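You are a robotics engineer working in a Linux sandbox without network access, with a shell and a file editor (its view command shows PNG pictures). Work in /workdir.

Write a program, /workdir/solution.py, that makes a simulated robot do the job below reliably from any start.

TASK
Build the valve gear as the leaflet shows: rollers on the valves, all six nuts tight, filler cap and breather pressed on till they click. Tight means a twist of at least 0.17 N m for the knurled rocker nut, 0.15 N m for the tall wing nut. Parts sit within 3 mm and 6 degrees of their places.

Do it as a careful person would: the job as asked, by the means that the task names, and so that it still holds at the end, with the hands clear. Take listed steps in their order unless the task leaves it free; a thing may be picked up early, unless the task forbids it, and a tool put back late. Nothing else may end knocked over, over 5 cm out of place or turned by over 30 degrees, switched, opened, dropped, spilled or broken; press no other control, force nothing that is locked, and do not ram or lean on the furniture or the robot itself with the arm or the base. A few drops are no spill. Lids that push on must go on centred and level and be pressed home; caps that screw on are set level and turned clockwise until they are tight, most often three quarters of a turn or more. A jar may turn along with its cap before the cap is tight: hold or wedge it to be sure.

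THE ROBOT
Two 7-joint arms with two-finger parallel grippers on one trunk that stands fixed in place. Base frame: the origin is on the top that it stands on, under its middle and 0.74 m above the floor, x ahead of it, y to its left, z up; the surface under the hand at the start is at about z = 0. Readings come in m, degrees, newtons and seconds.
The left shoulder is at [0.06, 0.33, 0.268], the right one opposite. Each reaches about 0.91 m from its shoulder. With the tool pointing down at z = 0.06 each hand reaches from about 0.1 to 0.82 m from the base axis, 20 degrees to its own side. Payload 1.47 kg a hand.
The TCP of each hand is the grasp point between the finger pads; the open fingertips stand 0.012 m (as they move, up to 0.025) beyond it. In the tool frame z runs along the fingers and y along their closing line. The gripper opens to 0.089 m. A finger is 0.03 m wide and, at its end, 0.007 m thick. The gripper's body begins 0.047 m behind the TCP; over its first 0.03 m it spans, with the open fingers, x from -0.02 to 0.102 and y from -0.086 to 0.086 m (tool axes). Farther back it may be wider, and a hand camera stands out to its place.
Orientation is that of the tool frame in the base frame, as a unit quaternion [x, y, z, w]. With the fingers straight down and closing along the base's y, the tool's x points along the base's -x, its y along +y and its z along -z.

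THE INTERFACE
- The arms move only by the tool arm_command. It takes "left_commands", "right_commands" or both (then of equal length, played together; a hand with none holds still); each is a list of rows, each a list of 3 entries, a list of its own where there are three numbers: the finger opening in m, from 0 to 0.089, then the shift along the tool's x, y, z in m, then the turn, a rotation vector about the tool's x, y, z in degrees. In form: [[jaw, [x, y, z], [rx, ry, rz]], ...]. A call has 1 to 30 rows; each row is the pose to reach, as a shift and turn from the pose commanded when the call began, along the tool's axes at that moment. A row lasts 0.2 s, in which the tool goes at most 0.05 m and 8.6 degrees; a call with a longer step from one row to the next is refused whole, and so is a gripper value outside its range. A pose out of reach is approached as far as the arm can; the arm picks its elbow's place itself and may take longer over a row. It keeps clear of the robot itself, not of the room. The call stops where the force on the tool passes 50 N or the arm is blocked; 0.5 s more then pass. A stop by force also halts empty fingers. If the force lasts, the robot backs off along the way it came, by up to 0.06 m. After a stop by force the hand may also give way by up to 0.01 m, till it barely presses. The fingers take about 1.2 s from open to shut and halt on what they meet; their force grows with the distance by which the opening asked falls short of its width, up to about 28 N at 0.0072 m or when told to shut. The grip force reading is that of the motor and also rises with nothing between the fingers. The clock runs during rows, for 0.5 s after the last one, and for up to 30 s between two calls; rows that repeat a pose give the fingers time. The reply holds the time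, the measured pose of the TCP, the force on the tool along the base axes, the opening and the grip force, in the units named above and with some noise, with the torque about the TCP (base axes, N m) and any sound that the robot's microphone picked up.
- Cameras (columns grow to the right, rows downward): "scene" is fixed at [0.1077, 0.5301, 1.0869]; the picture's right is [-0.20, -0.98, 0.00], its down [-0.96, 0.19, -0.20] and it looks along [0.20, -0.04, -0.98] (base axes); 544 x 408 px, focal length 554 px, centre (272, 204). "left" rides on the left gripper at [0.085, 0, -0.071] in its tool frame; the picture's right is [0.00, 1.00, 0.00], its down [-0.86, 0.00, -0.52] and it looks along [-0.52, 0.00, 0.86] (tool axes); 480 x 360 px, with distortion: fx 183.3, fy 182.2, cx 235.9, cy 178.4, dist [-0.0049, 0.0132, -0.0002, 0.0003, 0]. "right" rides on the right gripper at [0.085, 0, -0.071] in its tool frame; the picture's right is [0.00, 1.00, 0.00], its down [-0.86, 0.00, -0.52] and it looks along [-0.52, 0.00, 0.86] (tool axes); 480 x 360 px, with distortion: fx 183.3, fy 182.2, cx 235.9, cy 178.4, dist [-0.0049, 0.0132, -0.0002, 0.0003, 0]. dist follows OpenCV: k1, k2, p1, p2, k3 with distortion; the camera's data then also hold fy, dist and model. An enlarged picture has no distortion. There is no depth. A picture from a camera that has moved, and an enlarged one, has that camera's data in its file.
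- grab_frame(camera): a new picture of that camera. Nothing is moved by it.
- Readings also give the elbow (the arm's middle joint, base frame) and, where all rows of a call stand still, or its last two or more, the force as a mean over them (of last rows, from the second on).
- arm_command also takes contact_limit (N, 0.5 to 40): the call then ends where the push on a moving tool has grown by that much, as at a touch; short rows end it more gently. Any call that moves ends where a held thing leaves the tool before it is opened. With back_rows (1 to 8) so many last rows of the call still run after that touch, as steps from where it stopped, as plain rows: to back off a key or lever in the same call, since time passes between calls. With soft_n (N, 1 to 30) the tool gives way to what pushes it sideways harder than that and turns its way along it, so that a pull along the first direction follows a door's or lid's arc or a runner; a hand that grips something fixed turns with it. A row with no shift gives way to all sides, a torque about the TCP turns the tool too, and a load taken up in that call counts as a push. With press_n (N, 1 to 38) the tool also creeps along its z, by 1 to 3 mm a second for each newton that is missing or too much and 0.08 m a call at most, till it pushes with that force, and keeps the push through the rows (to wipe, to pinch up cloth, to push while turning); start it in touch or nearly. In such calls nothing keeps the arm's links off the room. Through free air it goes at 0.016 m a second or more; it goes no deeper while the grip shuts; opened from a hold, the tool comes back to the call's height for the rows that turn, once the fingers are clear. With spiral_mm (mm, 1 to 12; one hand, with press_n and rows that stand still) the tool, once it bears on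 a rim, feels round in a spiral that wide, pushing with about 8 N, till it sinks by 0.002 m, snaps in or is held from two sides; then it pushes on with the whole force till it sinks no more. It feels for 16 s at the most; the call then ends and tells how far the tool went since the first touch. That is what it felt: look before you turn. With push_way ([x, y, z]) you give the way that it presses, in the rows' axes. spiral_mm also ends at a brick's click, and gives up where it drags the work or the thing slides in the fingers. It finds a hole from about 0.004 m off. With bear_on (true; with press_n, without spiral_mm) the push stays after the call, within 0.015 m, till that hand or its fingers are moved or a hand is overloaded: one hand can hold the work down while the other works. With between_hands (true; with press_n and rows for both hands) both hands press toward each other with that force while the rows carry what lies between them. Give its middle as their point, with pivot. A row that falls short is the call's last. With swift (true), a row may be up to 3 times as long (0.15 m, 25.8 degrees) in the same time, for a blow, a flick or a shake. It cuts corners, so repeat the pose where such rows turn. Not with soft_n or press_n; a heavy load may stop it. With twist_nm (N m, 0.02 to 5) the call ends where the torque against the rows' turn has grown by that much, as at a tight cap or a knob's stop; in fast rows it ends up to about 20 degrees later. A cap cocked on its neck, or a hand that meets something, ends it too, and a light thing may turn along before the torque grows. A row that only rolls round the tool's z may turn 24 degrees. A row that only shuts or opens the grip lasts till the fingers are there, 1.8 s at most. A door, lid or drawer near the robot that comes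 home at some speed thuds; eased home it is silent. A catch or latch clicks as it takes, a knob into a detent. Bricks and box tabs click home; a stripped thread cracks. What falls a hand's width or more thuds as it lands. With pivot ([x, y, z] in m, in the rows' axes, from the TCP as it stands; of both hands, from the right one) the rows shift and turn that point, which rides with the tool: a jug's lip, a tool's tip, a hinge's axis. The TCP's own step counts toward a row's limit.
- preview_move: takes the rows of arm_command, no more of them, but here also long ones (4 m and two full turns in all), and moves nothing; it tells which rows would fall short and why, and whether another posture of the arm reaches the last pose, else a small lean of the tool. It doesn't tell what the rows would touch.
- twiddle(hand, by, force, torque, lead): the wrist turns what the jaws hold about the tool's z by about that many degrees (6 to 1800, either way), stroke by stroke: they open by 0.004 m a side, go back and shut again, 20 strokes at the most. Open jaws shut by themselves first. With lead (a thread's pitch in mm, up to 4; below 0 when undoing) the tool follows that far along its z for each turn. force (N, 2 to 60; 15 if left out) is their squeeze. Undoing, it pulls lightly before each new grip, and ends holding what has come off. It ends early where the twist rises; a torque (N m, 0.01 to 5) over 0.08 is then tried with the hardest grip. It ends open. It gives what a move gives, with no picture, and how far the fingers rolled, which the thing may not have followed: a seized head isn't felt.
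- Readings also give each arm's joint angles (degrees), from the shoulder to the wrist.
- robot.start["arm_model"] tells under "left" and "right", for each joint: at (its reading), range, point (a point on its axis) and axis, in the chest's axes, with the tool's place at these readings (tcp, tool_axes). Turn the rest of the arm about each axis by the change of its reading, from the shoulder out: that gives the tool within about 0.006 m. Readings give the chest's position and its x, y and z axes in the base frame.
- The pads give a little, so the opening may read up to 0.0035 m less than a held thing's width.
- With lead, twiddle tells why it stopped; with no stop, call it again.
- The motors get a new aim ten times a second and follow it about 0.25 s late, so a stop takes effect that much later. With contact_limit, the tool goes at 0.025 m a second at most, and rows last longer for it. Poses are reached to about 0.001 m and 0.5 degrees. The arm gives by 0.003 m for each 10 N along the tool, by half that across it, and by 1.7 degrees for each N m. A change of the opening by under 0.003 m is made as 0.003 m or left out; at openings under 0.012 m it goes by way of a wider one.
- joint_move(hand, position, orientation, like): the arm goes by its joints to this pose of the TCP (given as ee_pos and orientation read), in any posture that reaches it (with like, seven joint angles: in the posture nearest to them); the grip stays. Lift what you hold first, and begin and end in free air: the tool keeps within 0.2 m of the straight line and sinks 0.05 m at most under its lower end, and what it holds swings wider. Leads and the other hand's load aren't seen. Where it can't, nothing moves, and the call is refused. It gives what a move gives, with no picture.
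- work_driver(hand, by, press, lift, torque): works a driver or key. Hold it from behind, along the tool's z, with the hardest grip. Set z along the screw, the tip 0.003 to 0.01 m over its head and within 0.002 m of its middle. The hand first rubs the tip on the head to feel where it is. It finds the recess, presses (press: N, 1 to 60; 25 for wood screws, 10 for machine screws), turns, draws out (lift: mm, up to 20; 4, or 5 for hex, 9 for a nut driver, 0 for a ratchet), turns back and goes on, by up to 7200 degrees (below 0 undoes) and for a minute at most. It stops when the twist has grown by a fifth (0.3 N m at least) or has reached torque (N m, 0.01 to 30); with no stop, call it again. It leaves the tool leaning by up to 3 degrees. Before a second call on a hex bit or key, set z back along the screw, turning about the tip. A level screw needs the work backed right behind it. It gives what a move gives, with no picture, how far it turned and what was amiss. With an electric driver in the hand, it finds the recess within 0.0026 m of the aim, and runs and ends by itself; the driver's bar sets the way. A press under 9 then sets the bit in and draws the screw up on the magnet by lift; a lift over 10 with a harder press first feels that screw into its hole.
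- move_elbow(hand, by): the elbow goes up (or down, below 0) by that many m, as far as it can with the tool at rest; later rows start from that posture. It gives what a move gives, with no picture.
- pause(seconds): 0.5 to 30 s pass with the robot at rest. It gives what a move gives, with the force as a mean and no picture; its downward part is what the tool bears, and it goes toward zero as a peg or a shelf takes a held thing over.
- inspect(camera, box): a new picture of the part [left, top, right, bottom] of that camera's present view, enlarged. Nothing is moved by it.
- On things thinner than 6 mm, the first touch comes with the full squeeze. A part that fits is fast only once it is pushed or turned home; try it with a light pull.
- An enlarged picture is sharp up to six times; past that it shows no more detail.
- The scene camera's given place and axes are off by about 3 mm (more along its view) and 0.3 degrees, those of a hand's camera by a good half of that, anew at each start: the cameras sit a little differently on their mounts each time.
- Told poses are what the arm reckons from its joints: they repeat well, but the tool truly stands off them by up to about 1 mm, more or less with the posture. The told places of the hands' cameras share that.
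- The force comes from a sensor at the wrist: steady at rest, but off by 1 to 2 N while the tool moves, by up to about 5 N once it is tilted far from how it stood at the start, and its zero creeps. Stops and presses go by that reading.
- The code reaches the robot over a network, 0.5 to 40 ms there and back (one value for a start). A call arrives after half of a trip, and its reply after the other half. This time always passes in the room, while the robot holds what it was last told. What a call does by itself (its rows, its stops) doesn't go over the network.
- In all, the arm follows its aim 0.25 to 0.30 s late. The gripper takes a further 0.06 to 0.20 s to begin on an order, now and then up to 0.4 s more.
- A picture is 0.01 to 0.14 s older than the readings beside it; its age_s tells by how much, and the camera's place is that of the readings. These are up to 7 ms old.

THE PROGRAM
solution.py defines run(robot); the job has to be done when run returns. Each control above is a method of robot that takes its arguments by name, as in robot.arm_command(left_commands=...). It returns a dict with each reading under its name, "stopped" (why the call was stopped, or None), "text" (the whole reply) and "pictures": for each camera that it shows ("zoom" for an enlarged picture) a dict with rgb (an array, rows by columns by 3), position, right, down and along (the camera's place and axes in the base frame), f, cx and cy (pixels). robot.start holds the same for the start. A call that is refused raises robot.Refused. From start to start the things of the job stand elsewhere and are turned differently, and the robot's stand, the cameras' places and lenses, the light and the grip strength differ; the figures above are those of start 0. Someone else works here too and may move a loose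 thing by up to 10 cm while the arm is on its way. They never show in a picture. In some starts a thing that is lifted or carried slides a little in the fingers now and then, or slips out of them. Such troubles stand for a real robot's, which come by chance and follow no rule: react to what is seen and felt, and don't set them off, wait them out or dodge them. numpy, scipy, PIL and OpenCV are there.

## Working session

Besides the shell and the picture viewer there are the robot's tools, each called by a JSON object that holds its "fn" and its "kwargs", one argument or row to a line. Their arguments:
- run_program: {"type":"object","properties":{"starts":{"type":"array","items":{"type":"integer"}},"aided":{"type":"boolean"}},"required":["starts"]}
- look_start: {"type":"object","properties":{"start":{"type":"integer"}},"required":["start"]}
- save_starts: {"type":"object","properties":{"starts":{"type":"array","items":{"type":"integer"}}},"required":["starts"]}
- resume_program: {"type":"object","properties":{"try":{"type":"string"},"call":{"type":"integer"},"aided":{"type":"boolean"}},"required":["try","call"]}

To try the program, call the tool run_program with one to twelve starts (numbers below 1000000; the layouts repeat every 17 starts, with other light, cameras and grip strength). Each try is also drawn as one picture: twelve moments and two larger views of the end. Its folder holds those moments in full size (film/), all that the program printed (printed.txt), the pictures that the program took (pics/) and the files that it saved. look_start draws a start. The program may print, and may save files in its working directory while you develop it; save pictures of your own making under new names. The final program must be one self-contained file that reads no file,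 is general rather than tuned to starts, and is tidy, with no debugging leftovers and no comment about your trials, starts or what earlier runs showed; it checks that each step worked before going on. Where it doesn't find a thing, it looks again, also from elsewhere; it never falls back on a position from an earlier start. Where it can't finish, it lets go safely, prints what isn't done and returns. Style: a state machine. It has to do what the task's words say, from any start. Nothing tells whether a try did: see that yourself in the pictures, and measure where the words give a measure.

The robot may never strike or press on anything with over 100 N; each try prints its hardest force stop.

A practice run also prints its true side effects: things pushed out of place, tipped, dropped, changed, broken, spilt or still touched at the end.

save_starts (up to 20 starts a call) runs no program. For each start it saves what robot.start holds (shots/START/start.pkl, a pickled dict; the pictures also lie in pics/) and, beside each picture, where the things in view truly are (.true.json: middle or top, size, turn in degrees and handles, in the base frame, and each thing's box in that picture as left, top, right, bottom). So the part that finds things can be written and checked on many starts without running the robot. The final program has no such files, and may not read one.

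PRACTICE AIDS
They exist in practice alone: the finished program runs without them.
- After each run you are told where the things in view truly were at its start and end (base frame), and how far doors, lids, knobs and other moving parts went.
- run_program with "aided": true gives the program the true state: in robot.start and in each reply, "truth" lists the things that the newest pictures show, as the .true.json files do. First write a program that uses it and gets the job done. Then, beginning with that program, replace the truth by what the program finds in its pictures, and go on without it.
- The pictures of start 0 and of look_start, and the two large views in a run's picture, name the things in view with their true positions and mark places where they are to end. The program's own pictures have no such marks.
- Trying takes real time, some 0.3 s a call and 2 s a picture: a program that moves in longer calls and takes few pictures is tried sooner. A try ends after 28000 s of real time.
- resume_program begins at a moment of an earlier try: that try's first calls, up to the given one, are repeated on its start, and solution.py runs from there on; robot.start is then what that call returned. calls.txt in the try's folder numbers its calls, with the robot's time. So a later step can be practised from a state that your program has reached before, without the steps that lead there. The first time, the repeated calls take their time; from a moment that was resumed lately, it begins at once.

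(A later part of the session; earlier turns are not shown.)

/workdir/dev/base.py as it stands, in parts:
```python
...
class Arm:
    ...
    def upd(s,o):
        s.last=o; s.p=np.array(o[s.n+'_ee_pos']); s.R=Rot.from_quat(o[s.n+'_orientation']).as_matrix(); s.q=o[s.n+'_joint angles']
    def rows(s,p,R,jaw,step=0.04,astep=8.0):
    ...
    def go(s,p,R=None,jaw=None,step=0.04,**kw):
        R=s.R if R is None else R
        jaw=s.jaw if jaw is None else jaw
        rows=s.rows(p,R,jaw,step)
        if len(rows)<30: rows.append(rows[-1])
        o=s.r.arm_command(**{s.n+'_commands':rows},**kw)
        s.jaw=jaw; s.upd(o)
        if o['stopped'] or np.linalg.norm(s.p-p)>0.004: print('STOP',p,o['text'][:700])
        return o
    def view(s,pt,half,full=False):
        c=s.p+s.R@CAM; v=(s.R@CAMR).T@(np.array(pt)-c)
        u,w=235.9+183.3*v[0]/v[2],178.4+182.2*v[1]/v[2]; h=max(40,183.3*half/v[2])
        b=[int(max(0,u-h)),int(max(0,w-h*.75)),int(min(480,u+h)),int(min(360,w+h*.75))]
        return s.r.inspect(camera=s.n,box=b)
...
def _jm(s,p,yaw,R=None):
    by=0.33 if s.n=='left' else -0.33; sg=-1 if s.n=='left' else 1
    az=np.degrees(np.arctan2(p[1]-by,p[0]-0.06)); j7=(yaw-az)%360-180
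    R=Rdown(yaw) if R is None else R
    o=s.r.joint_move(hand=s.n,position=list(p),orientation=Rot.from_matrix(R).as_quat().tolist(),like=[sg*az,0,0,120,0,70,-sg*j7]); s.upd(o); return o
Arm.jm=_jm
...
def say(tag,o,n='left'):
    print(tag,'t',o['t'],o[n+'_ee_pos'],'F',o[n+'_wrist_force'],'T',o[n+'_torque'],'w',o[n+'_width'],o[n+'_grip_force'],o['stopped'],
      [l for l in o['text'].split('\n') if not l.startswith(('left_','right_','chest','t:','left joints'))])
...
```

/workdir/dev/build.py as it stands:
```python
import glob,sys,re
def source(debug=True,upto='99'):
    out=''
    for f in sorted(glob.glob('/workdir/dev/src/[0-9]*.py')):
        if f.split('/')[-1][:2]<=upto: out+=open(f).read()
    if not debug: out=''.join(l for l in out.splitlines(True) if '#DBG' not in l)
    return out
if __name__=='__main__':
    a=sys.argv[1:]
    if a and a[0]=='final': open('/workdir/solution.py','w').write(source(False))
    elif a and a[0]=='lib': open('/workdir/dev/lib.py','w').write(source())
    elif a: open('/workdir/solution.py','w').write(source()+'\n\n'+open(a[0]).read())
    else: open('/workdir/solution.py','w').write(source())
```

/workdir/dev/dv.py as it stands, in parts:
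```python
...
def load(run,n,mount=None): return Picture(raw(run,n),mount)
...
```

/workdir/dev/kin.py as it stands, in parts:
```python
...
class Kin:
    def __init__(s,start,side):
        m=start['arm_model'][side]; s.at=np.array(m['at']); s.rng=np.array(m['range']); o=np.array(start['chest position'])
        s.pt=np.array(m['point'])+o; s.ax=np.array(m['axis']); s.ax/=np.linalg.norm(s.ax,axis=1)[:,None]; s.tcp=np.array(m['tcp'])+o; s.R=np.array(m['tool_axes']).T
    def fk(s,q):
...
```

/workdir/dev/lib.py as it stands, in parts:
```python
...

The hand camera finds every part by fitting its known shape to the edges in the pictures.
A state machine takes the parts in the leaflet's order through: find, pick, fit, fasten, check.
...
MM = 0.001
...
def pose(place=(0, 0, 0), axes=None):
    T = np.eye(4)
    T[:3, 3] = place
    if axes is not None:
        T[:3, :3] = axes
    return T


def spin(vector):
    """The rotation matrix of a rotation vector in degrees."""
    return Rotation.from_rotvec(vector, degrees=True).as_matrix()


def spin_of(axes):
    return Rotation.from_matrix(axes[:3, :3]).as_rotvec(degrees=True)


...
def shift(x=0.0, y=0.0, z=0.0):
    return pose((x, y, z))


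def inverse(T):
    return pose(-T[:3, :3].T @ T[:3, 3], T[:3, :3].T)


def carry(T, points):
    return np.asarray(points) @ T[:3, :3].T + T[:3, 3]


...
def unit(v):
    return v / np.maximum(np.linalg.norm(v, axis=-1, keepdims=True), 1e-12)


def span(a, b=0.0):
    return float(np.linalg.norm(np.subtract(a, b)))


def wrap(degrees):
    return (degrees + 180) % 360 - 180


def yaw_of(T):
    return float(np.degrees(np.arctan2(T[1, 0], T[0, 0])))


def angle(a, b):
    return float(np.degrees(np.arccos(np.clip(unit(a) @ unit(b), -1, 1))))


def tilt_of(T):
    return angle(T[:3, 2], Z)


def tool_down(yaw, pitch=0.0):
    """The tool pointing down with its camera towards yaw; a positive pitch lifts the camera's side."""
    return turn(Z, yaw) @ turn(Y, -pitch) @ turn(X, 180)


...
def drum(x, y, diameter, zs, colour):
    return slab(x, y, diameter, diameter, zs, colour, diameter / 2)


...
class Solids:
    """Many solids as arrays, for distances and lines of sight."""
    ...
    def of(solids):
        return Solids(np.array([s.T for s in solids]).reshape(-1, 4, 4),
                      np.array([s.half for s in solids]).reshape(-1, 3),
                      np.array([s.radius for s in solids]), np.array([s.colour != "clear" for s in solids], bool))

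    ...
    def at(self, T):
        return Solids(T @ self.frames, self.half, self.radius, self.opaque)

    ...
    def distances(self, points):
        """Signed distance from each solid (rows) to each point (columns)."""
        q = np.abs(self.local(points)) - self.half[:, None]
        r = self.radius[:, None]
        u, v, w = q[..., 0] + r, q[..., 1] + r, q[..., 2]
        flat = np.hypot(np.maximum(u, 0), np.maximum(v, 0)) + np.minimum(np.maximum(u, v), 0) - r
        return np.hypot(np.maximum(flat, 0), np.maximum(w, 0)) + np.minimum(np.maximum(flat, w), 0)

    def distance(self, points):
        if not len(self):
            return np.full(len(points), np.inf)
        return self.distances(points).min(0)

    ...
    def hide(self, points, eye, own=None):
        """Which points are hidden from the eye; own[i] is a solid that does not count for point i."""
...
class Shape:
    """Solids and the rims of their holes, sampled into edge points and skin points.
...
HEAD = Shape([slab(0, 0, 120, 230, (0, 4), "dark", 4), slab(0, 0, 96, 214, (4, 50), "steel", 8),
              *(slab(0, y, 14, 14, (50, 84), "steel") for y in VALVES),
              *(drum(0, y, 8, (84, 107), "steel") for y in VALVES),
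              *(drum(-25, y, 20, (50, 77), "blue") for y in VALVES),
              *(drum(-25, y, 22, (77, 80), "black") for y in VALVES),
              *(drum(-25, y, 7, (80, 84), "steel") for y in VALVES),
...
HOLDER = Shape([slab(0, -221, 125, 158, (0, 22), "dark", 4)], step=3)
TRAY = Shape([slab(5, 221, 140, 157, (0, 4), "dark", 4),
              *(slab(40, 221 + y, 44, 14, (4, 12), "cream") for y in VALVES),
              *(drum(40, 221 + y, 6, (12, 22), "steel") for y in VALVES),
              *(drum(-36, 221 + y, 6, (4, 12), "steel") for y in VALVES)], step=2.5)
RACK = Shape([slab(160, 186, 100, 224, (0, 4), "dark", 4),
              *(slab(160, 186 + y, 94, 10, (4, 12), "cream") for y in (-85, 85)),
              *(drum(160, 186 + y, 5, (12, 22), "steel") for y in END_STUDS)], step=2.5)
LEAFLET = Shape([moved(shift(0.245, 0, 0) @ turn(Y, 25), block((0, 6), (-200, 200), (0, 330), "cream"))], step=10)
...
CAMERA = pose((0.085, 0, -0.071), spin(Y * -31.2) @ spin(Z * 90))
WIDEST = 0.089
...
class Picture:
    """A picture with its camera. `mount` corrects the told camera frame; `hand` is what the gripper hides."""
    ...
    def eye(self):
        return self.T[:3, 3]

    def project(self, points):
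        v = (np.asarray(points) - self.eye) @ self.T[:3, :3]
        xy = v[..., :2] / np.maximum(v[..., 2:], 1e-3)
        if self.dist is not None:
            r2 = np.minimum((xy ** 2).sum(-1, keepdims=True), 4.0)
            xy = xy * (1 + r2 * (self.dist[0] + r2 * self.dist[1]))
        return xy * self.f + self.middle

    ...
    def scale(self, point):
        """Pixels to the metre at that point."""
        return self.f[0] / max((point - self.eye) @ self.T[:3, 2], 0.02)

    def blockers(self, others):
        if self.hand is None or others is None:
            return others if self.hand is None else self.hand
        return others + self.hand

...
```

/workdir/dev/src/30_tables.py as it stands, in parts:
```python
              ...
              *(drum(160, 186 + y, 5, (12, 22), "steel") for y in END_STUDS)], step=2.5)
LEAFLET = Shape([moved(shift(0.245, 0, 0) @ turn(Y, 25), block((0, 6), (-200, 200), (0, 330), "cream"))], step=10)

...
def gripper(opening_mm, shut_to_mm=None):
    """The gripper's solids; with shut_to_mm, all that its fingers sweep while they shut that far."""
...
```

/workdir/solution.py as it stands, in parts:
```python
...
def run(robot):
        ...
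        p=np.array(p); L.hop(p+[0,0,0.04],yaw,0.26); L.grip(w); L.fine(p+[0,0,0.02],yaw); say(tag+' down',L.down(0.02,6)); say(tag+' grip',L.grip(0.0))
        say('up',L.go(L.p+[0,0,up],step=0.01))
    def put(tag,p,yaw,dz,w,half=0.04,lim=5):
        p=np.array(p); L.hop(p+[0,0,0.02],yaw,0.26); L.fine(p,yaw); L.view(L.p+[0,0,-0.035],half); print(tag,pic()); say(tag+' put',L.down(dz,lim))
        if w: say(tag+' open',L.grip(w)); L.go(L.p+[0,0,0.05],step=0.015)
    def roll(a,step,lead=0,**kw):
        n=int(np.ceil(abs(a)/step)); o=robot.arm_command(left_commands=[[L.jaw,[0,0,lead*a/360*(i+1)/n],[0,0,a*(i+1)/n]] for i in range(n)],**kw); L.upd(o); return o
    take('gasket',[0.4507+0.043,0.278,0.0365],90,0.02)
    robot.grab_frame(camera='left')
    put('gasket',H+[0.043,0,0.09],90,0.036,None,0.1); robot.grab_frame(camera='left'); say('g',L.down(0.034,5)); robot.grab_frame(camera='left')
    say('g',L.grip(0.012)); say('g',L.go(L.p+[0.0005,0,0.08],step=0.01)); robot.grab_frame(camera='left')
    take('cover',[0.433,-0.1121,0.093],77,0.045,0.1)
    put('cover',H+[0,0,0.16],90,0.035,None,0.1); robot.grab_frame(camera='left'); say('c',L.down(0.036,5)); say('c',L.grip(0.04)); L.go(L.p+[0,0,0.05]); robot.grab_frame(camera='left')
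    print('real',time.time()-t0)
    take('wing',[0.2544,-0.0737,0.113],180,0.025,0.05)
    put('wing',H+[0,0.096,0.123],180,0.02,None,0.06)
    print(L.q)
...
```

View /workdir/v/a.png

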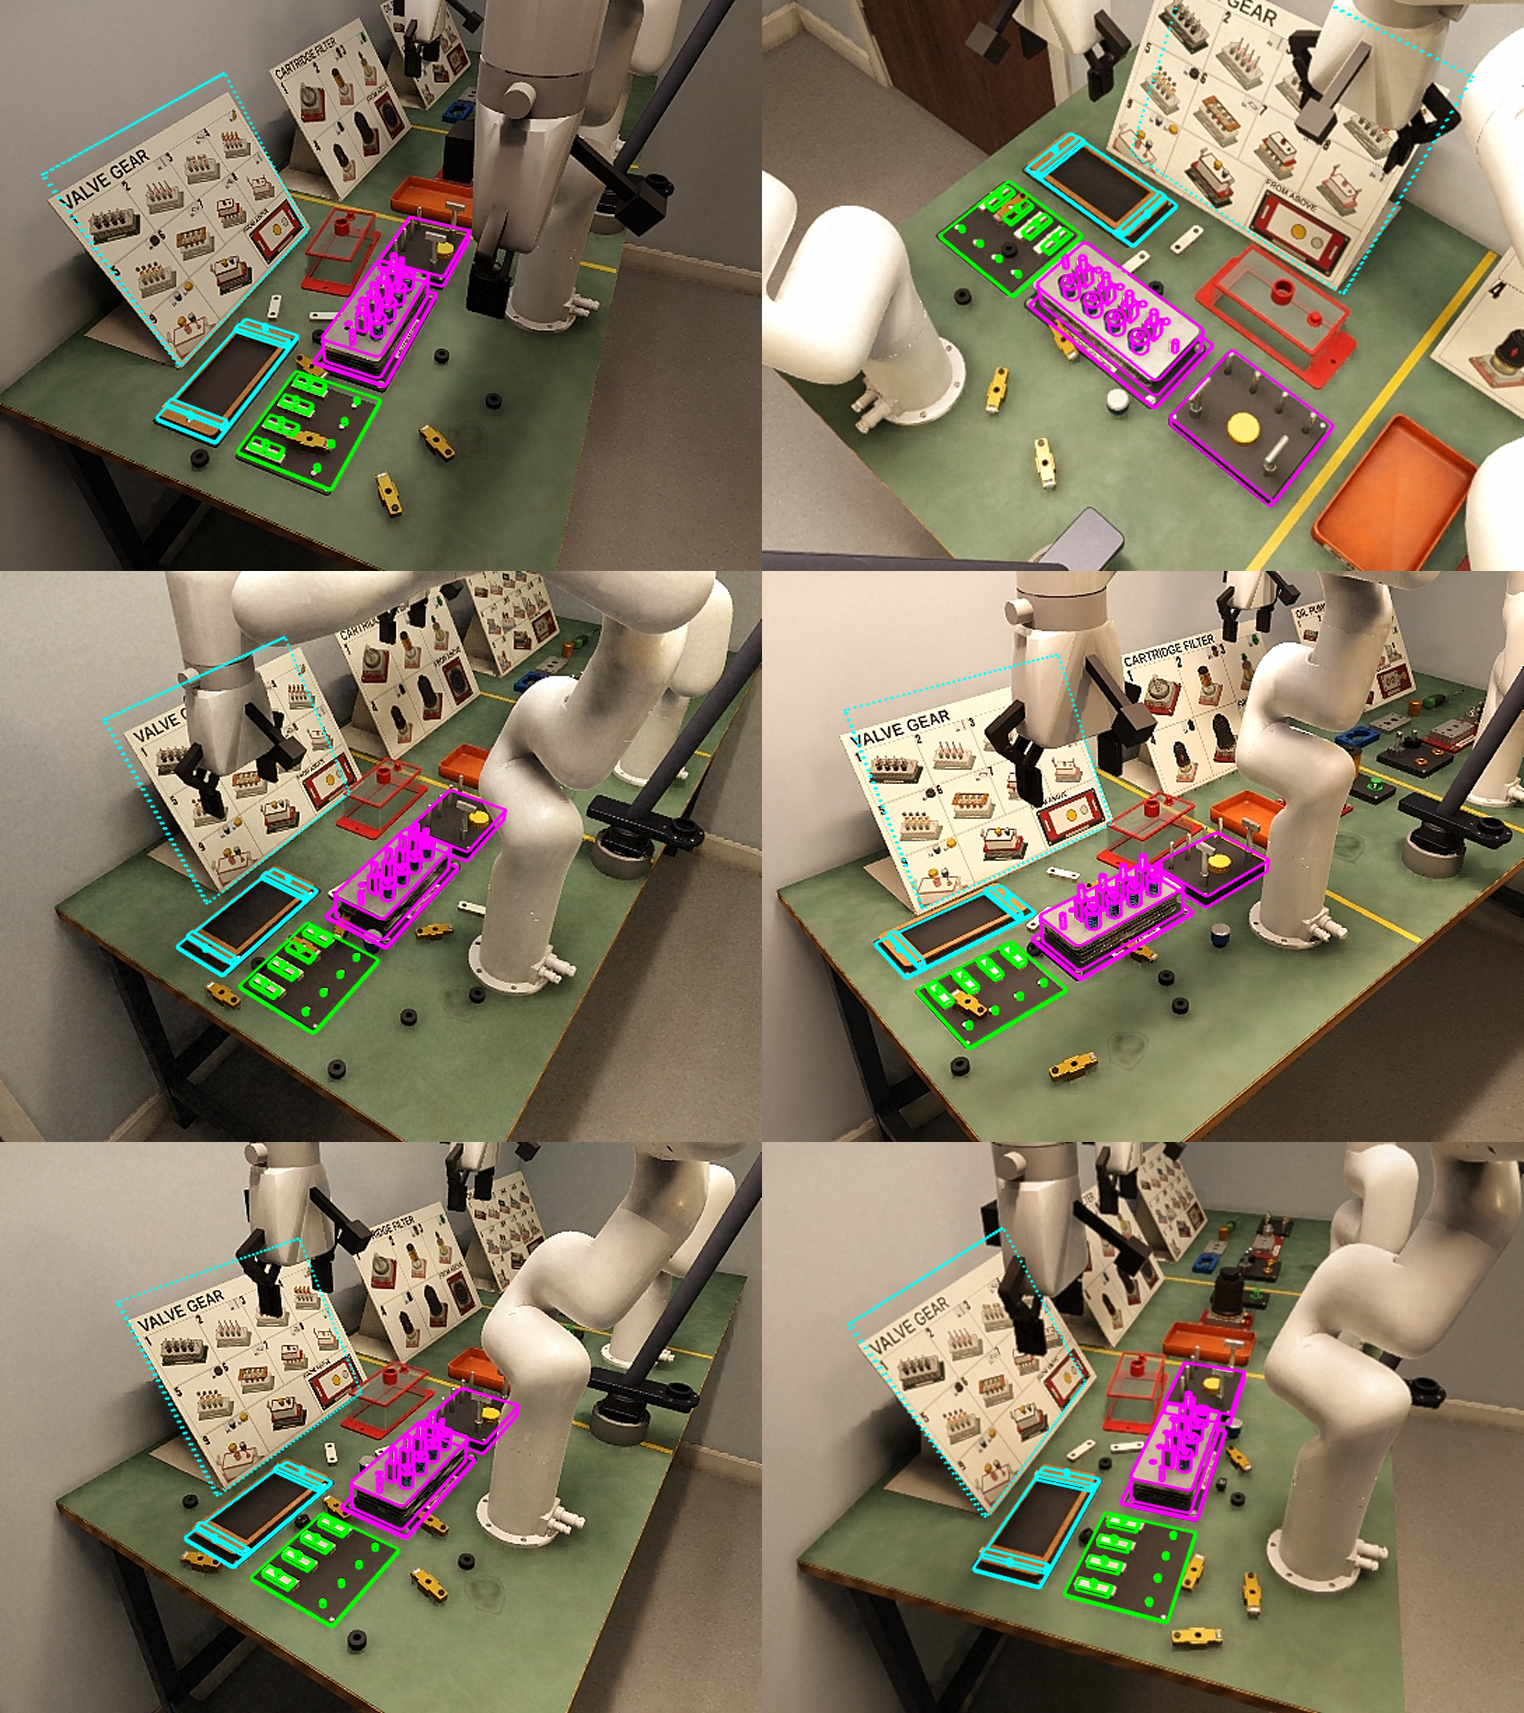

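```bash
cd /workdir; sed -i 's/block((0, 6), (-200, 200), (0, 330), "cream")/block((0, 6), (-210, 210), (0, 310), "cream")/' dev/src/30_tables.py
cat > dev/src/50_arm.py <<'E'


# ---------------------------------------------------------------- the arm's postures

class Trouble(Exception):
    """A step did not work; the state machine decides what to do about it."""


TOOL_SPHERES = np.array([(0, 0, 5, 25), (0, 30, -25, 25), (0, -30, -25, 25), (5, 30, -70, 35), (5, -30, -70, 35),
                         (-35, 0, -105, 30), (85, 0, -75, 25), (0, 0, -130, 45), (0, 0, -190, 42),
                         (0, 0, -250, 45)]) * MM


class Chain:
    """One arm's joints. Postures are rows of seven angles."""

    def __init__(self, start, side):
        model = start["arm_model"][side]
        chest = pose(start["chest position"], np.array(start["chest axes"]).T)
        self.at, (self.low, self.high) = np.array(model["at"]), np.array(model["range"]).T
        self.points, self.axes = carry(chest, model["point"]), unit(np.array(model["axis"]) @ chest[:3, :3].T)
        self.tool = chest @ pose(model["tcp"], Rotation.from_matrix(np.array(model["tool_axes"]).T).as_matrix())
        self.foot = self.points[0] * (1, 1, 0)

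    def frames(self, q):
        """The tool's poses, and a point on each joint's axis and that axis."""
        T, points, axes = np.tile(np.eye(4), (len(q), 1, 1)), [], []
        for point, axis, turned in zip(self.points, self.axes, np.radians(q - self.at).T):
            points.append(T[:, :3, :3] @ point + T[:, :3, 3])
            axes.append(T[:, :3, :3] @ axis)
            K = np.cross(np.eye(3), axis)
            step = np.tile(np.eye(4), (len(q), 1, 1))
            step[:, :3, :3] += np.multiply.outer(np.sin(turned), K) + np.multiply.outer(1 - np.cos(turned), K @ K)
            step[:, :3, 3] = point - step[:, :3, :3] @ point
            T = T @ step
        return T @ self.tool, np.stack(points, 1), np.stack(axes, 1)

    def solve(self, targets, seeds, rounds=30):
        """Postures that reach the targets, found from the seeds by least steps, and which of them do."""
        q = np.clip(seeds, self.low + 1, self.high - 1)
        targets, error = np.broadcast_to(targets, (len(q), 4, 4)), np.ones((len(q), 6))
        for _ in range(rounds):
            i = np.nonzero(np.abs(error).max(1) > 1e-4)[0]
            if not len(i):
                break
            T, points, axes = self.frames(q[i])
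            turned = Rotation.from_matrix(targets[i, :3, :3] @ T[:, :3, :3].transpose(0, 2, 1)).as_rotvec()
            error[i] = np.hstack([targets[i, :3, 3] - T[:, :3, 3], 0.25 * turned])
            J = np.concatenate([np.cross(axes, T[:, None, :3, 3] - points), 0.25 * axes], 2)
            for _ in range(2):
                square = J.transpose(0, 2, 1) @ J + 2e-5 * np.eye(6)
                step = np.degrees(J @ np.linalg.solve(square, error[i, :, None]))[..., 0]
                at_end = ((q[i] >= self.high - 1) & (step > 0)) | ((q[i] <= self.low + 1) & (step < 0))
                J = J * ~at_end[..., None]
            step *= np.minimum(1, 25 / (np.abs(step).max(1, keepdims=True) + 1e-9))
            q[i] = np.clip(q[i] + step, self.low + 1, self.high - 1)
        return q, np.abs(error).max(1) < 5e-4

    def seeds(self, target):
        """Postures to start from: the elbow swung to either side, the wrist plain or flipped."""
        dx, dy, _ = carry(target, (0, 0, -0.25)) - self.foot
        way, heading = self.axes[0, 2], np.degrees(np.arctan2(dy, dx))
        q = np.array([(way * heading + swing, -25, -swing, 130, roll, bend, 0) for swing in (0, -35, 35, -70, 70)
                      for roll, bend in ((0, 70), (-160, -65), (160, -65))], float)
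        T, _, axes = self.frames(q)
        own_x, own_z = T[:, :3, 0], axes[:, 6]
        q[:, 6] = np.degrees(np.arctan2(np.cross(own_x, target[:3, 0])[:, None] @ own_z[..., None],
                                        (own_x @ target[:3, 0])[:, None, None]))[:, 0, 0]
        return q

    def room(self, q):
        """The least gap between the hand or forearm and the arm's own foot, upper arm, the post and the bench."""
        T, points, _ = self.frames(q)
        shoulder, elbow, wrist = points[:, 1], points[:, 3], points[:, 5]
        balls = np.concatenate([TOOL_SPHERES[:, :3] @ T[:, :3, :3].transpose(0, 2, 1) + T[:, None, :3, 3],
                                wrist[:, None], (0.7 * wrist + 0.3 * elbow)[:, None]], 1)
        radii = np.append(TOOL_SPHERES[:, 3], (0.055, 0.05))
        gaps = [(balls[..., 2] - radii)[:, -4:].min(1)]
        foot, post = np.tile(self.foot, (len(q), 1)), np.zeros((len(q), 3))
        for a, b, radius, upto in ((foot, shoulder, 0.052, None), (shoulder, shoulder, 0.08, None),
                                   (shoulder, elbow, 0.06, -1), (post, post + 0.5 * Z, 0.06, None)):
            line, v = (b - a)[:, None], balls - a[:, None]
            t = np.clip((v * line).sum(2) / ((line ** 2).sum(2) + 1e-9), 0, 1)
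            gaps.append((np.linalg.norm(v - t[..., None] * line, axis=2) - radii - radius)[:, :upto].min(1))
        return np.min(gaps, 0)

    def strain(self, q):
        """How awkward each posture is: 0 is easy, above 3 is barely usable."""
        slack = np.minimum(q - self.low, self.high - q)
        return ((np.maximum(0, 1 - slack / 18) ** 2).sum(1) * 1.5 + np.maximum(0, 1 - self.room(q) / 0.035) ** 2 * 2
                + np.maximum(0, 1 - np.abs(q[:, 5]) / 20) + np.maximum(0, 1 - q[:, 3] / 45) ** 2 * 3
                + (q[:, 2] / 120) ** 2 + 0.15 * (q[:, 5] < 0))

    def postures(self, paths, near=None):
        """For each path (a few tool poses), the posture at its first pose from which all are easiest, and its strain."""
        paths = np.array(paths)
        seeds = np.array([self.seeds(path[0]) if near is None else np.vstack([self.seeds(path[0]), near])
                          for path in paths])
        count, q, first, strain = seeds.shape[1], seeds.reshape(-1, 7), None, 0
        for targets in paths.transpose(1, 0, 2, 3):
            q, reached = self.solve(np.repeat(targets, count, 0), q)
            first = q if first is None else first
            strain = np.maximum(strain, np.where(reached, self.strain(q), np.inf))
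        effort = 0 if near is None else np.linalg.norm(first - near, axis=1) / 500
        best = (strain + effort).reshape(-1, count).argmin(1) + count * np.arange(len(paths))
        return first[best], strain[best]
E
cat > /tmp/t3.py <<'E'
from dv import *
st=pickle.load(open('/workdir/shots/12/start.pkl','rb'))
print(st['chest axes'])
for side in ('left','right'):
    c=Chain(st,side); print(c.frames(np.array([st[side+'_joint angles']]))[0][0],c.axes[0],c.frames(np.zeros((1,7)))[2][0].round(1).tolist())
c=Chain(st,'left')
t=time.time()
for r in (0.09,0.11,0.13,0.15,0.18,0.22,0.3,0.6,0.7,0.75):
    P=[(y,p) for y in (0,90,180) for p in (-45,-30,-15,0,15,30)]
    q,s=c.postures([[shift(0.06+r,0.33,0.03)@tool_down(y,p)] for y,p in P])
    print(r,' '.join(f'{v:5.1f}' for v in s))
print(time.time()-t)
E
./py /tmp/t3.py
```

```text
[[1.0, 0.0004, 0.0], [-0.0004, 1.0, 0.0], [0.0, 0.0, 1.0]]
[[-1.     -0.0017  0.0003  0.3326]
 [-0.0017  1.     -0.0011  0.2076]
 [-0.0003 -0.0011 -1.      0.3778]
 [ 0.      0.      0.      1.    ]] [ 0.  0. -1.] [[0.0, 0.0, -1.0], [-0.0, 1.0, 0.0], [-0.0, 0.0, -1.0], [-0.0, 1.0, 0.0], [-0.0, 0.0, -1.0], [-0.0, 1.0, -0.0], [-0.0, 0.0, -1.0]]
[[-1.     -0.0003  0.0025  0.3735]
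 [-0.0003  1.      0.0009 -0.1193]
 [-0.0025  0.0009 -1.      0.3095]
 [ 0.      0.      0.      1.    ]] [0. 0. 1.] [[0.0, 0.0, 1.0], [-0.0, 1.0, 0.0], [-0.0, -0.0, 1.0], [-0.0, 1.0, 0.0], [-0.0, 0.0, 1.0], [-0.0, 1.0, 0.0], [-0.0, 0.0, 1.0]]
0.09   1.1   2.1   3.7   8.9   inf   inf   5.1   4.9   6.0   8.9   6.6   5.0  31.4   inf   inf  19.7  13.4   5.9
0.11   0.0   1.2   1.2   4.7   inf   inf   2.3   2.3   2.8   4.7   3.1   2.3  25.4   inf   inf  13.0   7.7   2.7
0.13   0.0   0.3   1.0   1.8  17.3   inf   0.8   0.7   0.8   1.8   0.9   0.7  29.6   inf  17.2   7.8   3.8   0.8
0.15   0.0   0.1   1.1   0.5  10.6   inf   0.4   0.3   0.2   0.5   0.2   0.2  25.2   inf  10.6   4.0   1.4   0.3
0.18   0.0   0.0   0.9   1.5   4.3   inf   0.1   0.2   0.2   1.2   0.2   0.2   inf   inf   4.3   1.7   0.4   0.3
0.22   0.0   0.0   0.0   0.5   0.7   8.1   0.0   0.2   0.2   0.5   0.2   0.2   inf   8.1   0.7   0.5   0.3   0.3
0.3   0.0   0.0   0.0   0.0   0.6   2.1   0.0   0.0   0.0   0.0   0.0   0.0   2.9   1.7   0.6   0.3   0.3   0.3
0.6   inf   inf   0.0   0.0   0.0   0.3   0.0   0.0   0.0   0.0   0.0   0.0   0.2   0.3   0.1   1.0   1.2   inf
0.7   inf   inf   inf   0.0   0.0   0.3   0.7   0.0   0.0   0.0   0.0   0.0   0.2   0.3   0.1   1.4   inf   inf
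0.75   inf   inf   inf   inf   0.0   0.1   inf   inf   inf   inf   inf   inf   0.2   0.1   0.2   inf   inf   inf
0.5862119197845459
```

```bash
cd /workdir; cat > dev/src/45_bench.py <<'E'


# ---------------------------------------------------------------- what is known to be on the bench

@dataclass(eq=False)
class Part:
    kind: "Kind"
    T: np.ndarray
    fitted: bool = False

    @property
    def shape(self):
        return self.kind.shape

    @property
    def centre(self):
        return carry(self.T, self.shape.centre)


class Bench:
    """The station's pose, the parts found so far and the robot's own fixed pieces."""

    def __init__(self, feet):
        self.station, self.parts = None, []
        self.robot = Shape([drum(0, 0, 90, (0, 110), "steel")]
                           + [drum(x / MM, y / MM, diameter, zs, "steel") for x, y, _ in feet
                              for diameter, zs in ((126, (0, 12)), (96, (12, 300)))], step=6)

    def bodies(self, but=None):
        fixed = [(shape, self.station) for shape in (HEAD, HOLDER, TRAY, RACK, LEAFLET) if self.station is not None]
        return [(self.robot, pose())] + fixed + [(p.shape, p.T) for p in self.parts if p is not but]

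    def solids(self, but=None):
        return sum((shape.solids.at(T) for shape, T in self.bodies(but) if shape is not but), Solids.of([]))

    def obstacles(self, but=None):
        return Obstacles([carry(T, shape.cloud) for shape, T in self.bodies(but)])


class Obstacles:
    """Points on the surfaces of things, to measure gaps against."""

    def __init__(self, clouds):
        self.clouds = [(cloud, cloud.min(0), cloud.max(0)) for cloud in clouds]

    def gap(self, solids, most=0.02):
        """The gap between the solids and the nearest thing, the bench top included, up to most."""
        extent = (np.abs(solids.frames[:, :3, :3]) * solids.half[:, None]).sum(2)
        low, high = solids.frames[:, :3, 3] - extent, solids.frames[:, :3, 3] + extent
        gap = min(most, low[:, 2].min())
        for cloud, cloud_low, cloud_high in self.clouds:
            close = ((low - most < cloud_high) & (high + most > cloud_low)).all(1)
            if close.any():
                inside = ((cloud > low[close].min(0) - most) & (cloud < high[close].max(0) + most)).all(1)
                if inside.any():
                    gap = min(gap, solids[close].distances(cloud[inside]).min())
        return gap
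E
cat > dev/src/55_moves.py <<'E'


# ---------------------------------------------------------------- moving and looking

def line(start, end, step=0.04, degrees=7.5):
    """Tool poses from start to end, a row apart, with a gentle start and stop."""
    turned = spin_of(end @ inverse(start))
    count = int(np.ceil(max(span(end[:3, 3], start[:3, 3]) / step, span(turned) / degrees, 1)))
    fractions = np.append(np.arange(count) + 0.5, count) / count if count > 1 else [1.0]
    return [pose(start[:3, 3] + f * (end[:3, 3] - start[:3, 3]), spin(f * turned) @ start[:3, :3]) for f in fractions]


def raised(T, height):
    return shift(z=max(0.0, height - T[2, 3])) @ T


def swung(a, b):
    """The least rotation that takes direction a to direction b."""
    axis = np.cross(a, b)
    return pose(axes=spin(unit(axis if span(axis) > 1e-9 else np.cross(a, (0.3, 0.5, 0.8))) * angle(a, b)))


class Arm:
    """One arm with its gripper and camera."""

    def __init__(self, robot, side, bench):
        self.robot, self.side, self.bench = robot, side, bench
        self.chain, self.mount = Chain(robot.start, side), pose()
        self.lens = robot.start["pictures"][side]
        self.load, self.hold = None, None  # the part in the fingers, and its pose in the tool frame
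        self.read(robot.start)
        self.opening = min(self.width, WIDEST)

    def read(self, reply):
        side = self.side
        self.T = pose(reply[side + "_ee_pos"], Rotation.from_quat(reply[side + "_orientation"]).as_matrix())
        self.q = np.array(reply[side + "_joint angles"])
        self.width, self.force = reply[side + "_width"], np.array(reply[side + "_wrist_force"])
        self.reply = reply
        if self.load:
            self.load.T = self.T @ self.hold
        return reply

    def call(self, control, **arguments):
        try:
            return self.read(getattr(self.robot, control)(**arguments))
        except self.robot.Refused as refusal:
            raise Trouble(f"{control} was refused: {refusal}") from refusal

    def rows(self, rows, **options):
        """Plays rows of (opening, shift, turn) given in the tool's present axes."""
        reply = self.call("arm_command", **{self.side + "_commands": [
            [float(opening), [float(v) for v in step], [float(v) for v in turned]] for opening, step, turned in rows]},
            **options)
        self.opening = rows[-1][0]
        trace(self, rows, options)  #DBG
        return reply

    def follow(self, poses, opening=None, **options):
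        opening = self.opening if opening is None else opening
        while True:
            count = 1
            while count < min(30, len(poses)) and span(spin_of(inverse(self.T) @ poses[count])) < 165:
                count += 1
            steps, poses = [inverse(self.T) @ T for T in poses[:count]], poses[count:]
            reply = self.rows([(opening, step[:3, 3], spin_of(step)) for step in steps], **options)
            if reply["stopped"] or not poses:
                return reply

    def off(self, T):
        """How far the tool is from T, a degree counting as 2 mm."""
        return max(span(self.T[:3, 3], T[:3, 3]), 2 * MM * span(spin_of(inverse(self.T) @ T)))

    def arrive(self, T):
        if self.reply["stopped"] or self.off(T) > 0.02:
            raise Trouble(f"the arm fell short by {self.off(T):.3f} m: {self.reply['stopped']}")

    def go(self, T, opening=None, step=0.04):
        self.follow(line(self.T, T, step) + [T], opening)
        self.arrive(T)

    def settle(self, T, within=0.35 * MM):
        """Goes to a pose close by and corrects what is left."""
        for _ in range(4):
            if self.off(T) < within:
                break
            self.go(T, step=0.02)

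    def jaw(self, opening):
        return self.rows([(opening, (0, 0, 0), (0, 0, 0))] * 2)

    def body(self, opening=None):
        """The gripper and its load in the tool frame."""
        solids = gripper(round(max(self.width, opening or 0) / MM))
        return solids + self.load.shape.solids.at(self.hold) if self.load else solids

    def is_clear(self, poses, body, obstacles):
        """Whether the hand keeps off all things on this way; at its two ends it may be as close as it is there."""
        ends = [(T[:3, 3], obstacles.gap(body.at(T))) for T in (poses[0], poses[-1])]
        return all(obstacles.gap(body.at(T)) >= min([0.015] + [gap - MM + 0.1 * span(T[:3, 3], at) for at, gap in ends])
                   for T in poses[1:-1])

    def strain_along(self, poses):
        """The worst strain on the way if the joints follow these poses by least steps, and the last posture."""
        way = [self.q]
        for T in poses:
            q, reached = self.chain.solve(T, way[-1][None], 6)
            if not reached[0]:
                return np.inf, self.q
            way.append(q[0])
        return self.chain.strain(np.array(way[1:])).max(), way[-1]

    def travel(self, T, then=(), opening=None):
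        """Goes through free air to T, in a posture from which the poses in then can be reached as well."""
        body, obstacles = self.body(opening), self.bench.obstacles(self.load)
        strain = self.chain.postures([[T, *then]], self.q)[1][0]
        if strain > HARD:
            raise Trouble("no posture reaches there")
        allowed, start = max(strain, self.chain.strain(self.q[None])[0]) + 0.5, self.T
        for height in (0, 0.1, 0.16, 0.22):
            corners = [start, raised(start, height), raised(T, height), T]
            legs = [(a, b) for a, b in zip(corners, corners[1:]) if not np.allclose(a, b)]
            way = [start] + [step for a, b in legs for step in line(a, b)]
            if len(way) < 26 and self.is_clear([start] + [s for a, b in legs for s in line(a, b, 0.015)], body, obstacles):
                worst, q = self.strain_along(way + [s for a, b in zip((T, *then), then) for s in line(a, b)])
                if worst <= allowed and self.chain.strain(q[None])[0] <= strain + 0.5:
                    self.follow(way[1:] + [T], opening)
                    return self.arrive(T)
        self.swing(T, then, opening, body, obstacles)

    def swing(self, T, then, opening, body, obstacles):
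        """Travels by the joints, well above the work, where straight moves would wind the arm up."""
        best = None
        for height, back in itertools.product((0.2, 0.27, 0.36), (0.0, 0.06)):
            begin, end = (raised(P @ shift(z=-back * (P[2, 3] < height)), height) for P in (self.T, T))
            rise, first = self.strain_along(line(self.T, begin))
            (last,), (strain,) = self.chain.postures([[end, T, *then]], first)
            way = list(self.chain.frames(np.linspace(first, last, 30))[0])
            if max(rise, strain) < np.inf and self.is_clear(line(self.T, begin) + way + line(end, T), body, obstacles):
                if best is None or max(rise, strain) < best[0] - 0.5:
                    best = max(rise, strain), begin, end, last
                if best[0] < 1.5:
                    break
        if best is None:
            raise Trouble("no clear way leads there")
        _, begin, end, last = best
        if self.off(begin) > 0.01:
            self.follow(line(self.T, begin))
        self.call("joint_move", hand=self.side, position=end[:3, 3].tolist(), like=last.tolist(),
                  orientation=Rotation.from_matrix(end[:3, :3]).as_quat().tolist())
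        trace(self, last, 'joint_move')  #DBG
        self.arrive(end)
        self.go(T, opening)

    def picture(self, points=None, margin=0.0):
        """A picture from where the camera is, enlarged to hold the points with a margin round them."""
        if points is None:
            data = self.call("grab_frame", camera=self.side)["pictures"][self.side]
        else:
            whole = Picture(self.lens)
            whole.T = self.T @ CAMERA
            pixels = np.clip(whole.project(points), 0, whole.size)
            half = (pixels.max(0) - pixels.min(0)) / 2 + margin * whole.scale(np.mean(points, 0))
            half = np.array([4, 3]) * int(np.clip(np.ceil(max(half / (4, 3))), 10, whole.size[1] // 6))
            middle = np.clip(np.round((pixels.max(0) + pixels.min(0)) / 2), half, whole.size - half)
            box = [int(v) for v in (*(middle - half), *(middle + half))]
            data = self.call("inspect", camera=self.side, box=box)["pictures"]["zoom"]
        picture = Picture(data, self.mount, gripper(round(self.width / MM)).at(self.T))
        note_picture(self, picture)  #DBG
        return picture

    def look(self, points, distance, margin, unlike=(), yaw=None, opening=None):
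        """Takes the camera to where it sees the points from above, but unlike earlier pictures, and takes one."""
        middle, solids = points.mean(0), self.bench.solids()
        solids = solids[solids.distances(middle[None])[:, 0] > 0.001]
        sights = [-Z] + [spin(Z * a) @ spin(Y * lean) @ -Z for lean in (18, 36) for a in range(0, 360, 45)]
        views = []
        for sight in sights:
            eye = middle - distance * sight
            cost = angle(sight, -Z) / 50 + 4 * solids.hide(points, eye).mean() + sum(
                2.5 * max(0.0, 1 - angle(sight, middle - p.eye) / 33) for p in unlike)
            for heading in (yaw_of(self.T) if yaw is None else yaw) + np.arange(0, 360, 45):
                R = swung(-Z, sight) @ tool_down(heading, 12)
                T = pose(eye - carry(R, CAMERA[:3, 3])) @ R
                turned = span(spin_of(T @ inverse(self.T))) if yaw is None else 2 * abs(wrap(heading - yaw))
                views.append((cost + turned / 200 + angle(T[:3, 2], -Z) / 100, T))
        views = sorted(views, key=lambda view: view[0])[:70]
        strains = self.chain.postures([[T] for _, T in views], self.q)[1]
        body, obstacles, tries = self.body(opening), self.bench.obstacles(self.load), 0
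        for i in np.argsort([cost + 0.7 * strain for (cost, _), strain in zip(views, strains)]):
            if strains[i] < 2.5 and tries < 4 and obstacles.gap(body.at(views[i][1])) > 0.018:
                try:
                    self.travel(views[i][1], opening=opening)
                    return self.picture(points, margin)
                except Trouble as trouble:
                    say('view failed', trouble)  #DBG
                    tries += 1
        raise Trouble("the camera cannot be brought there")


HARD = 4.0
E
cat > dev/src/15_dbg.py <<'E'
import time as _time, os as _os, pickle as _pickle  #DBG
_T0 = _time.time()  #DBG
def say(*a): print(*a, flush=True)  #DBG
def show(T): return f'({T[0,3]*1e3:.1f},{T[1,3]*1e3:.1f},{T[2,3]*1e3:.1f}) yaw {yaw_of(T):.1f} tilt {min(tilt_of(T), 180 - tilt_of(T)):.1f}{"v" if tilt_of(T) > 90 else ""}'  #DBG
def trace(arm, rows, options): open('trace.txt', 'a').write(f"{arm.reply['t']:.1f} {_time.time()-_T0:.0f} {arm.side[0]} n{len(rows)} {options or ''} {show(arm.T)} w{arm.width} F{arm.force.tolist()} T{arm.reply[arm.side+'_torque']} q{np.round(arm.q).astype(int).tolist()} " + ' | '.join(l[:300] for l in arm.reply['text'].split('\n') if not l.startswith(('left', 'right', 'chest', 't:'))) + '\n')  #DBG
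def note_picture(arm, p):  #DBG
    p.name = int(max((f.split('_')[0] for f in _os.listdir('pics')), key=int))  #DBG
    open('pictures.txt', 'a').write(repr(dict(n=p.name, t=arm.reply['t'], tool=arm.T.round(5).tolist(), width=arm.width, mount=arm.mount.round(5).tolist(), truth=arm.reply.get('truth'))) + '\n')  #DBG
E
sed -i '/^def show/d' dev/dv.py
cat > dev/t_survey.py <<'E'
def run(robot):
    print('wall', _time.time())
    bench = Bench([Chain(robot.start, s).foot for s in ('left', 'right')])
    L, R = Arm(robot, 'left', bench), Arm(robot, 'right', bench)
    TR = _pickle.load(open('/workdir/dev/truth.pkl', 'rb'))
    s = int(_os.getcwd().split('start')[-1]) % 17
    R.travel(shift(0.25, -0.6, 0.36) @ tool_down(150))
    L.travel(shift(0.36, 0.3, 0.42) @ tool_down(180, 20)); L.picture()
    bench.station = H = shift(*TR[s]['H'], 0)
    grid = carry(H, np.array([(x, y, 0.012) for x in np.arange(-0.3, 0.25, 0.02) for y in np.arange(-0.36, 0.39, 0.02)]))
    grid = grid[(bench.solids().distance(grid) > 0.003) & (grid[:, 0] > -0.02)]
    seen = np.zeros(len(grid))
    near = np.linalg.norm(grid[:, None] - grid[None], axis=2) < 0.14
    for k in range(14):
        need = np.maximum(0, 1 - seen)
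        gain = near @ need
        if gain.max() < 2: break
        i = np.argmax(gain * (1 - 0.5 * np.linalg.norm(grid - L.T[:3, 3], axis=1)))
        targets = grid[near[i] & (need > 0)]
        try:
            p = L.look(targets, 0.33, 0.05)
        except Trouble as e:
            print(e); seen[near[i]] += 0.5; continue
        ok = p.inside(p.project(grid), 15) & ~p.blockers(bench.solids()).hide(grid, p.eye)
        seen += ok; seen[near[i]] += 0.3
        print(k, p.name, L.reply['t'], round(_time.time() - _T0), len(targets), ok.sum(), (seen < 1).sum(), show(L.T))
    hp = carry(H, [(x, y, z) for x in (-.048, .048) for y in (-.107, .107) for z in (.05, .1)])
    ps = []
    for yaw in (0, 90, 180, 270):
        ps.append(L.look(hp, 0.27, 0.01, ps[-1:], yaw)); print('head', ps[-1].name, show(L.T))
    if s == 11:
        for r in (0.09, 0.11, 0.13, 0.16):
            for y in (0, 45, 90, 135, 180):
                out = []
                for pt in (-45, -30, -15, 0, 15, 30, 45):
                    T = shift(0.06 + r, 0.33, 0.032) @ tool_down(y, pt); st = L.chain.postures([[T]])[1][0]
                    if st > 10: out.append('   -   '); continue
                    d = inverse(L.T) @ T
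                    o = robot.preview_move(left_commands=[[0.04, d[:3, 3].tolist(), spin_of(d).tolist()]])['text']
                    out.append(f"{st:4.1f}:{'no' if 'no clear' in o else 'ot' if 'another posture' in o else 'le' if 'lean' in o else 'ok' if 'short by' not in o else '??'}")
                print(r, y, *out)
    print('wall', _time.time(), L.reply['t'])
E
python3 dev/build.py dev/t_survey.py
```

```text
(no output)
```

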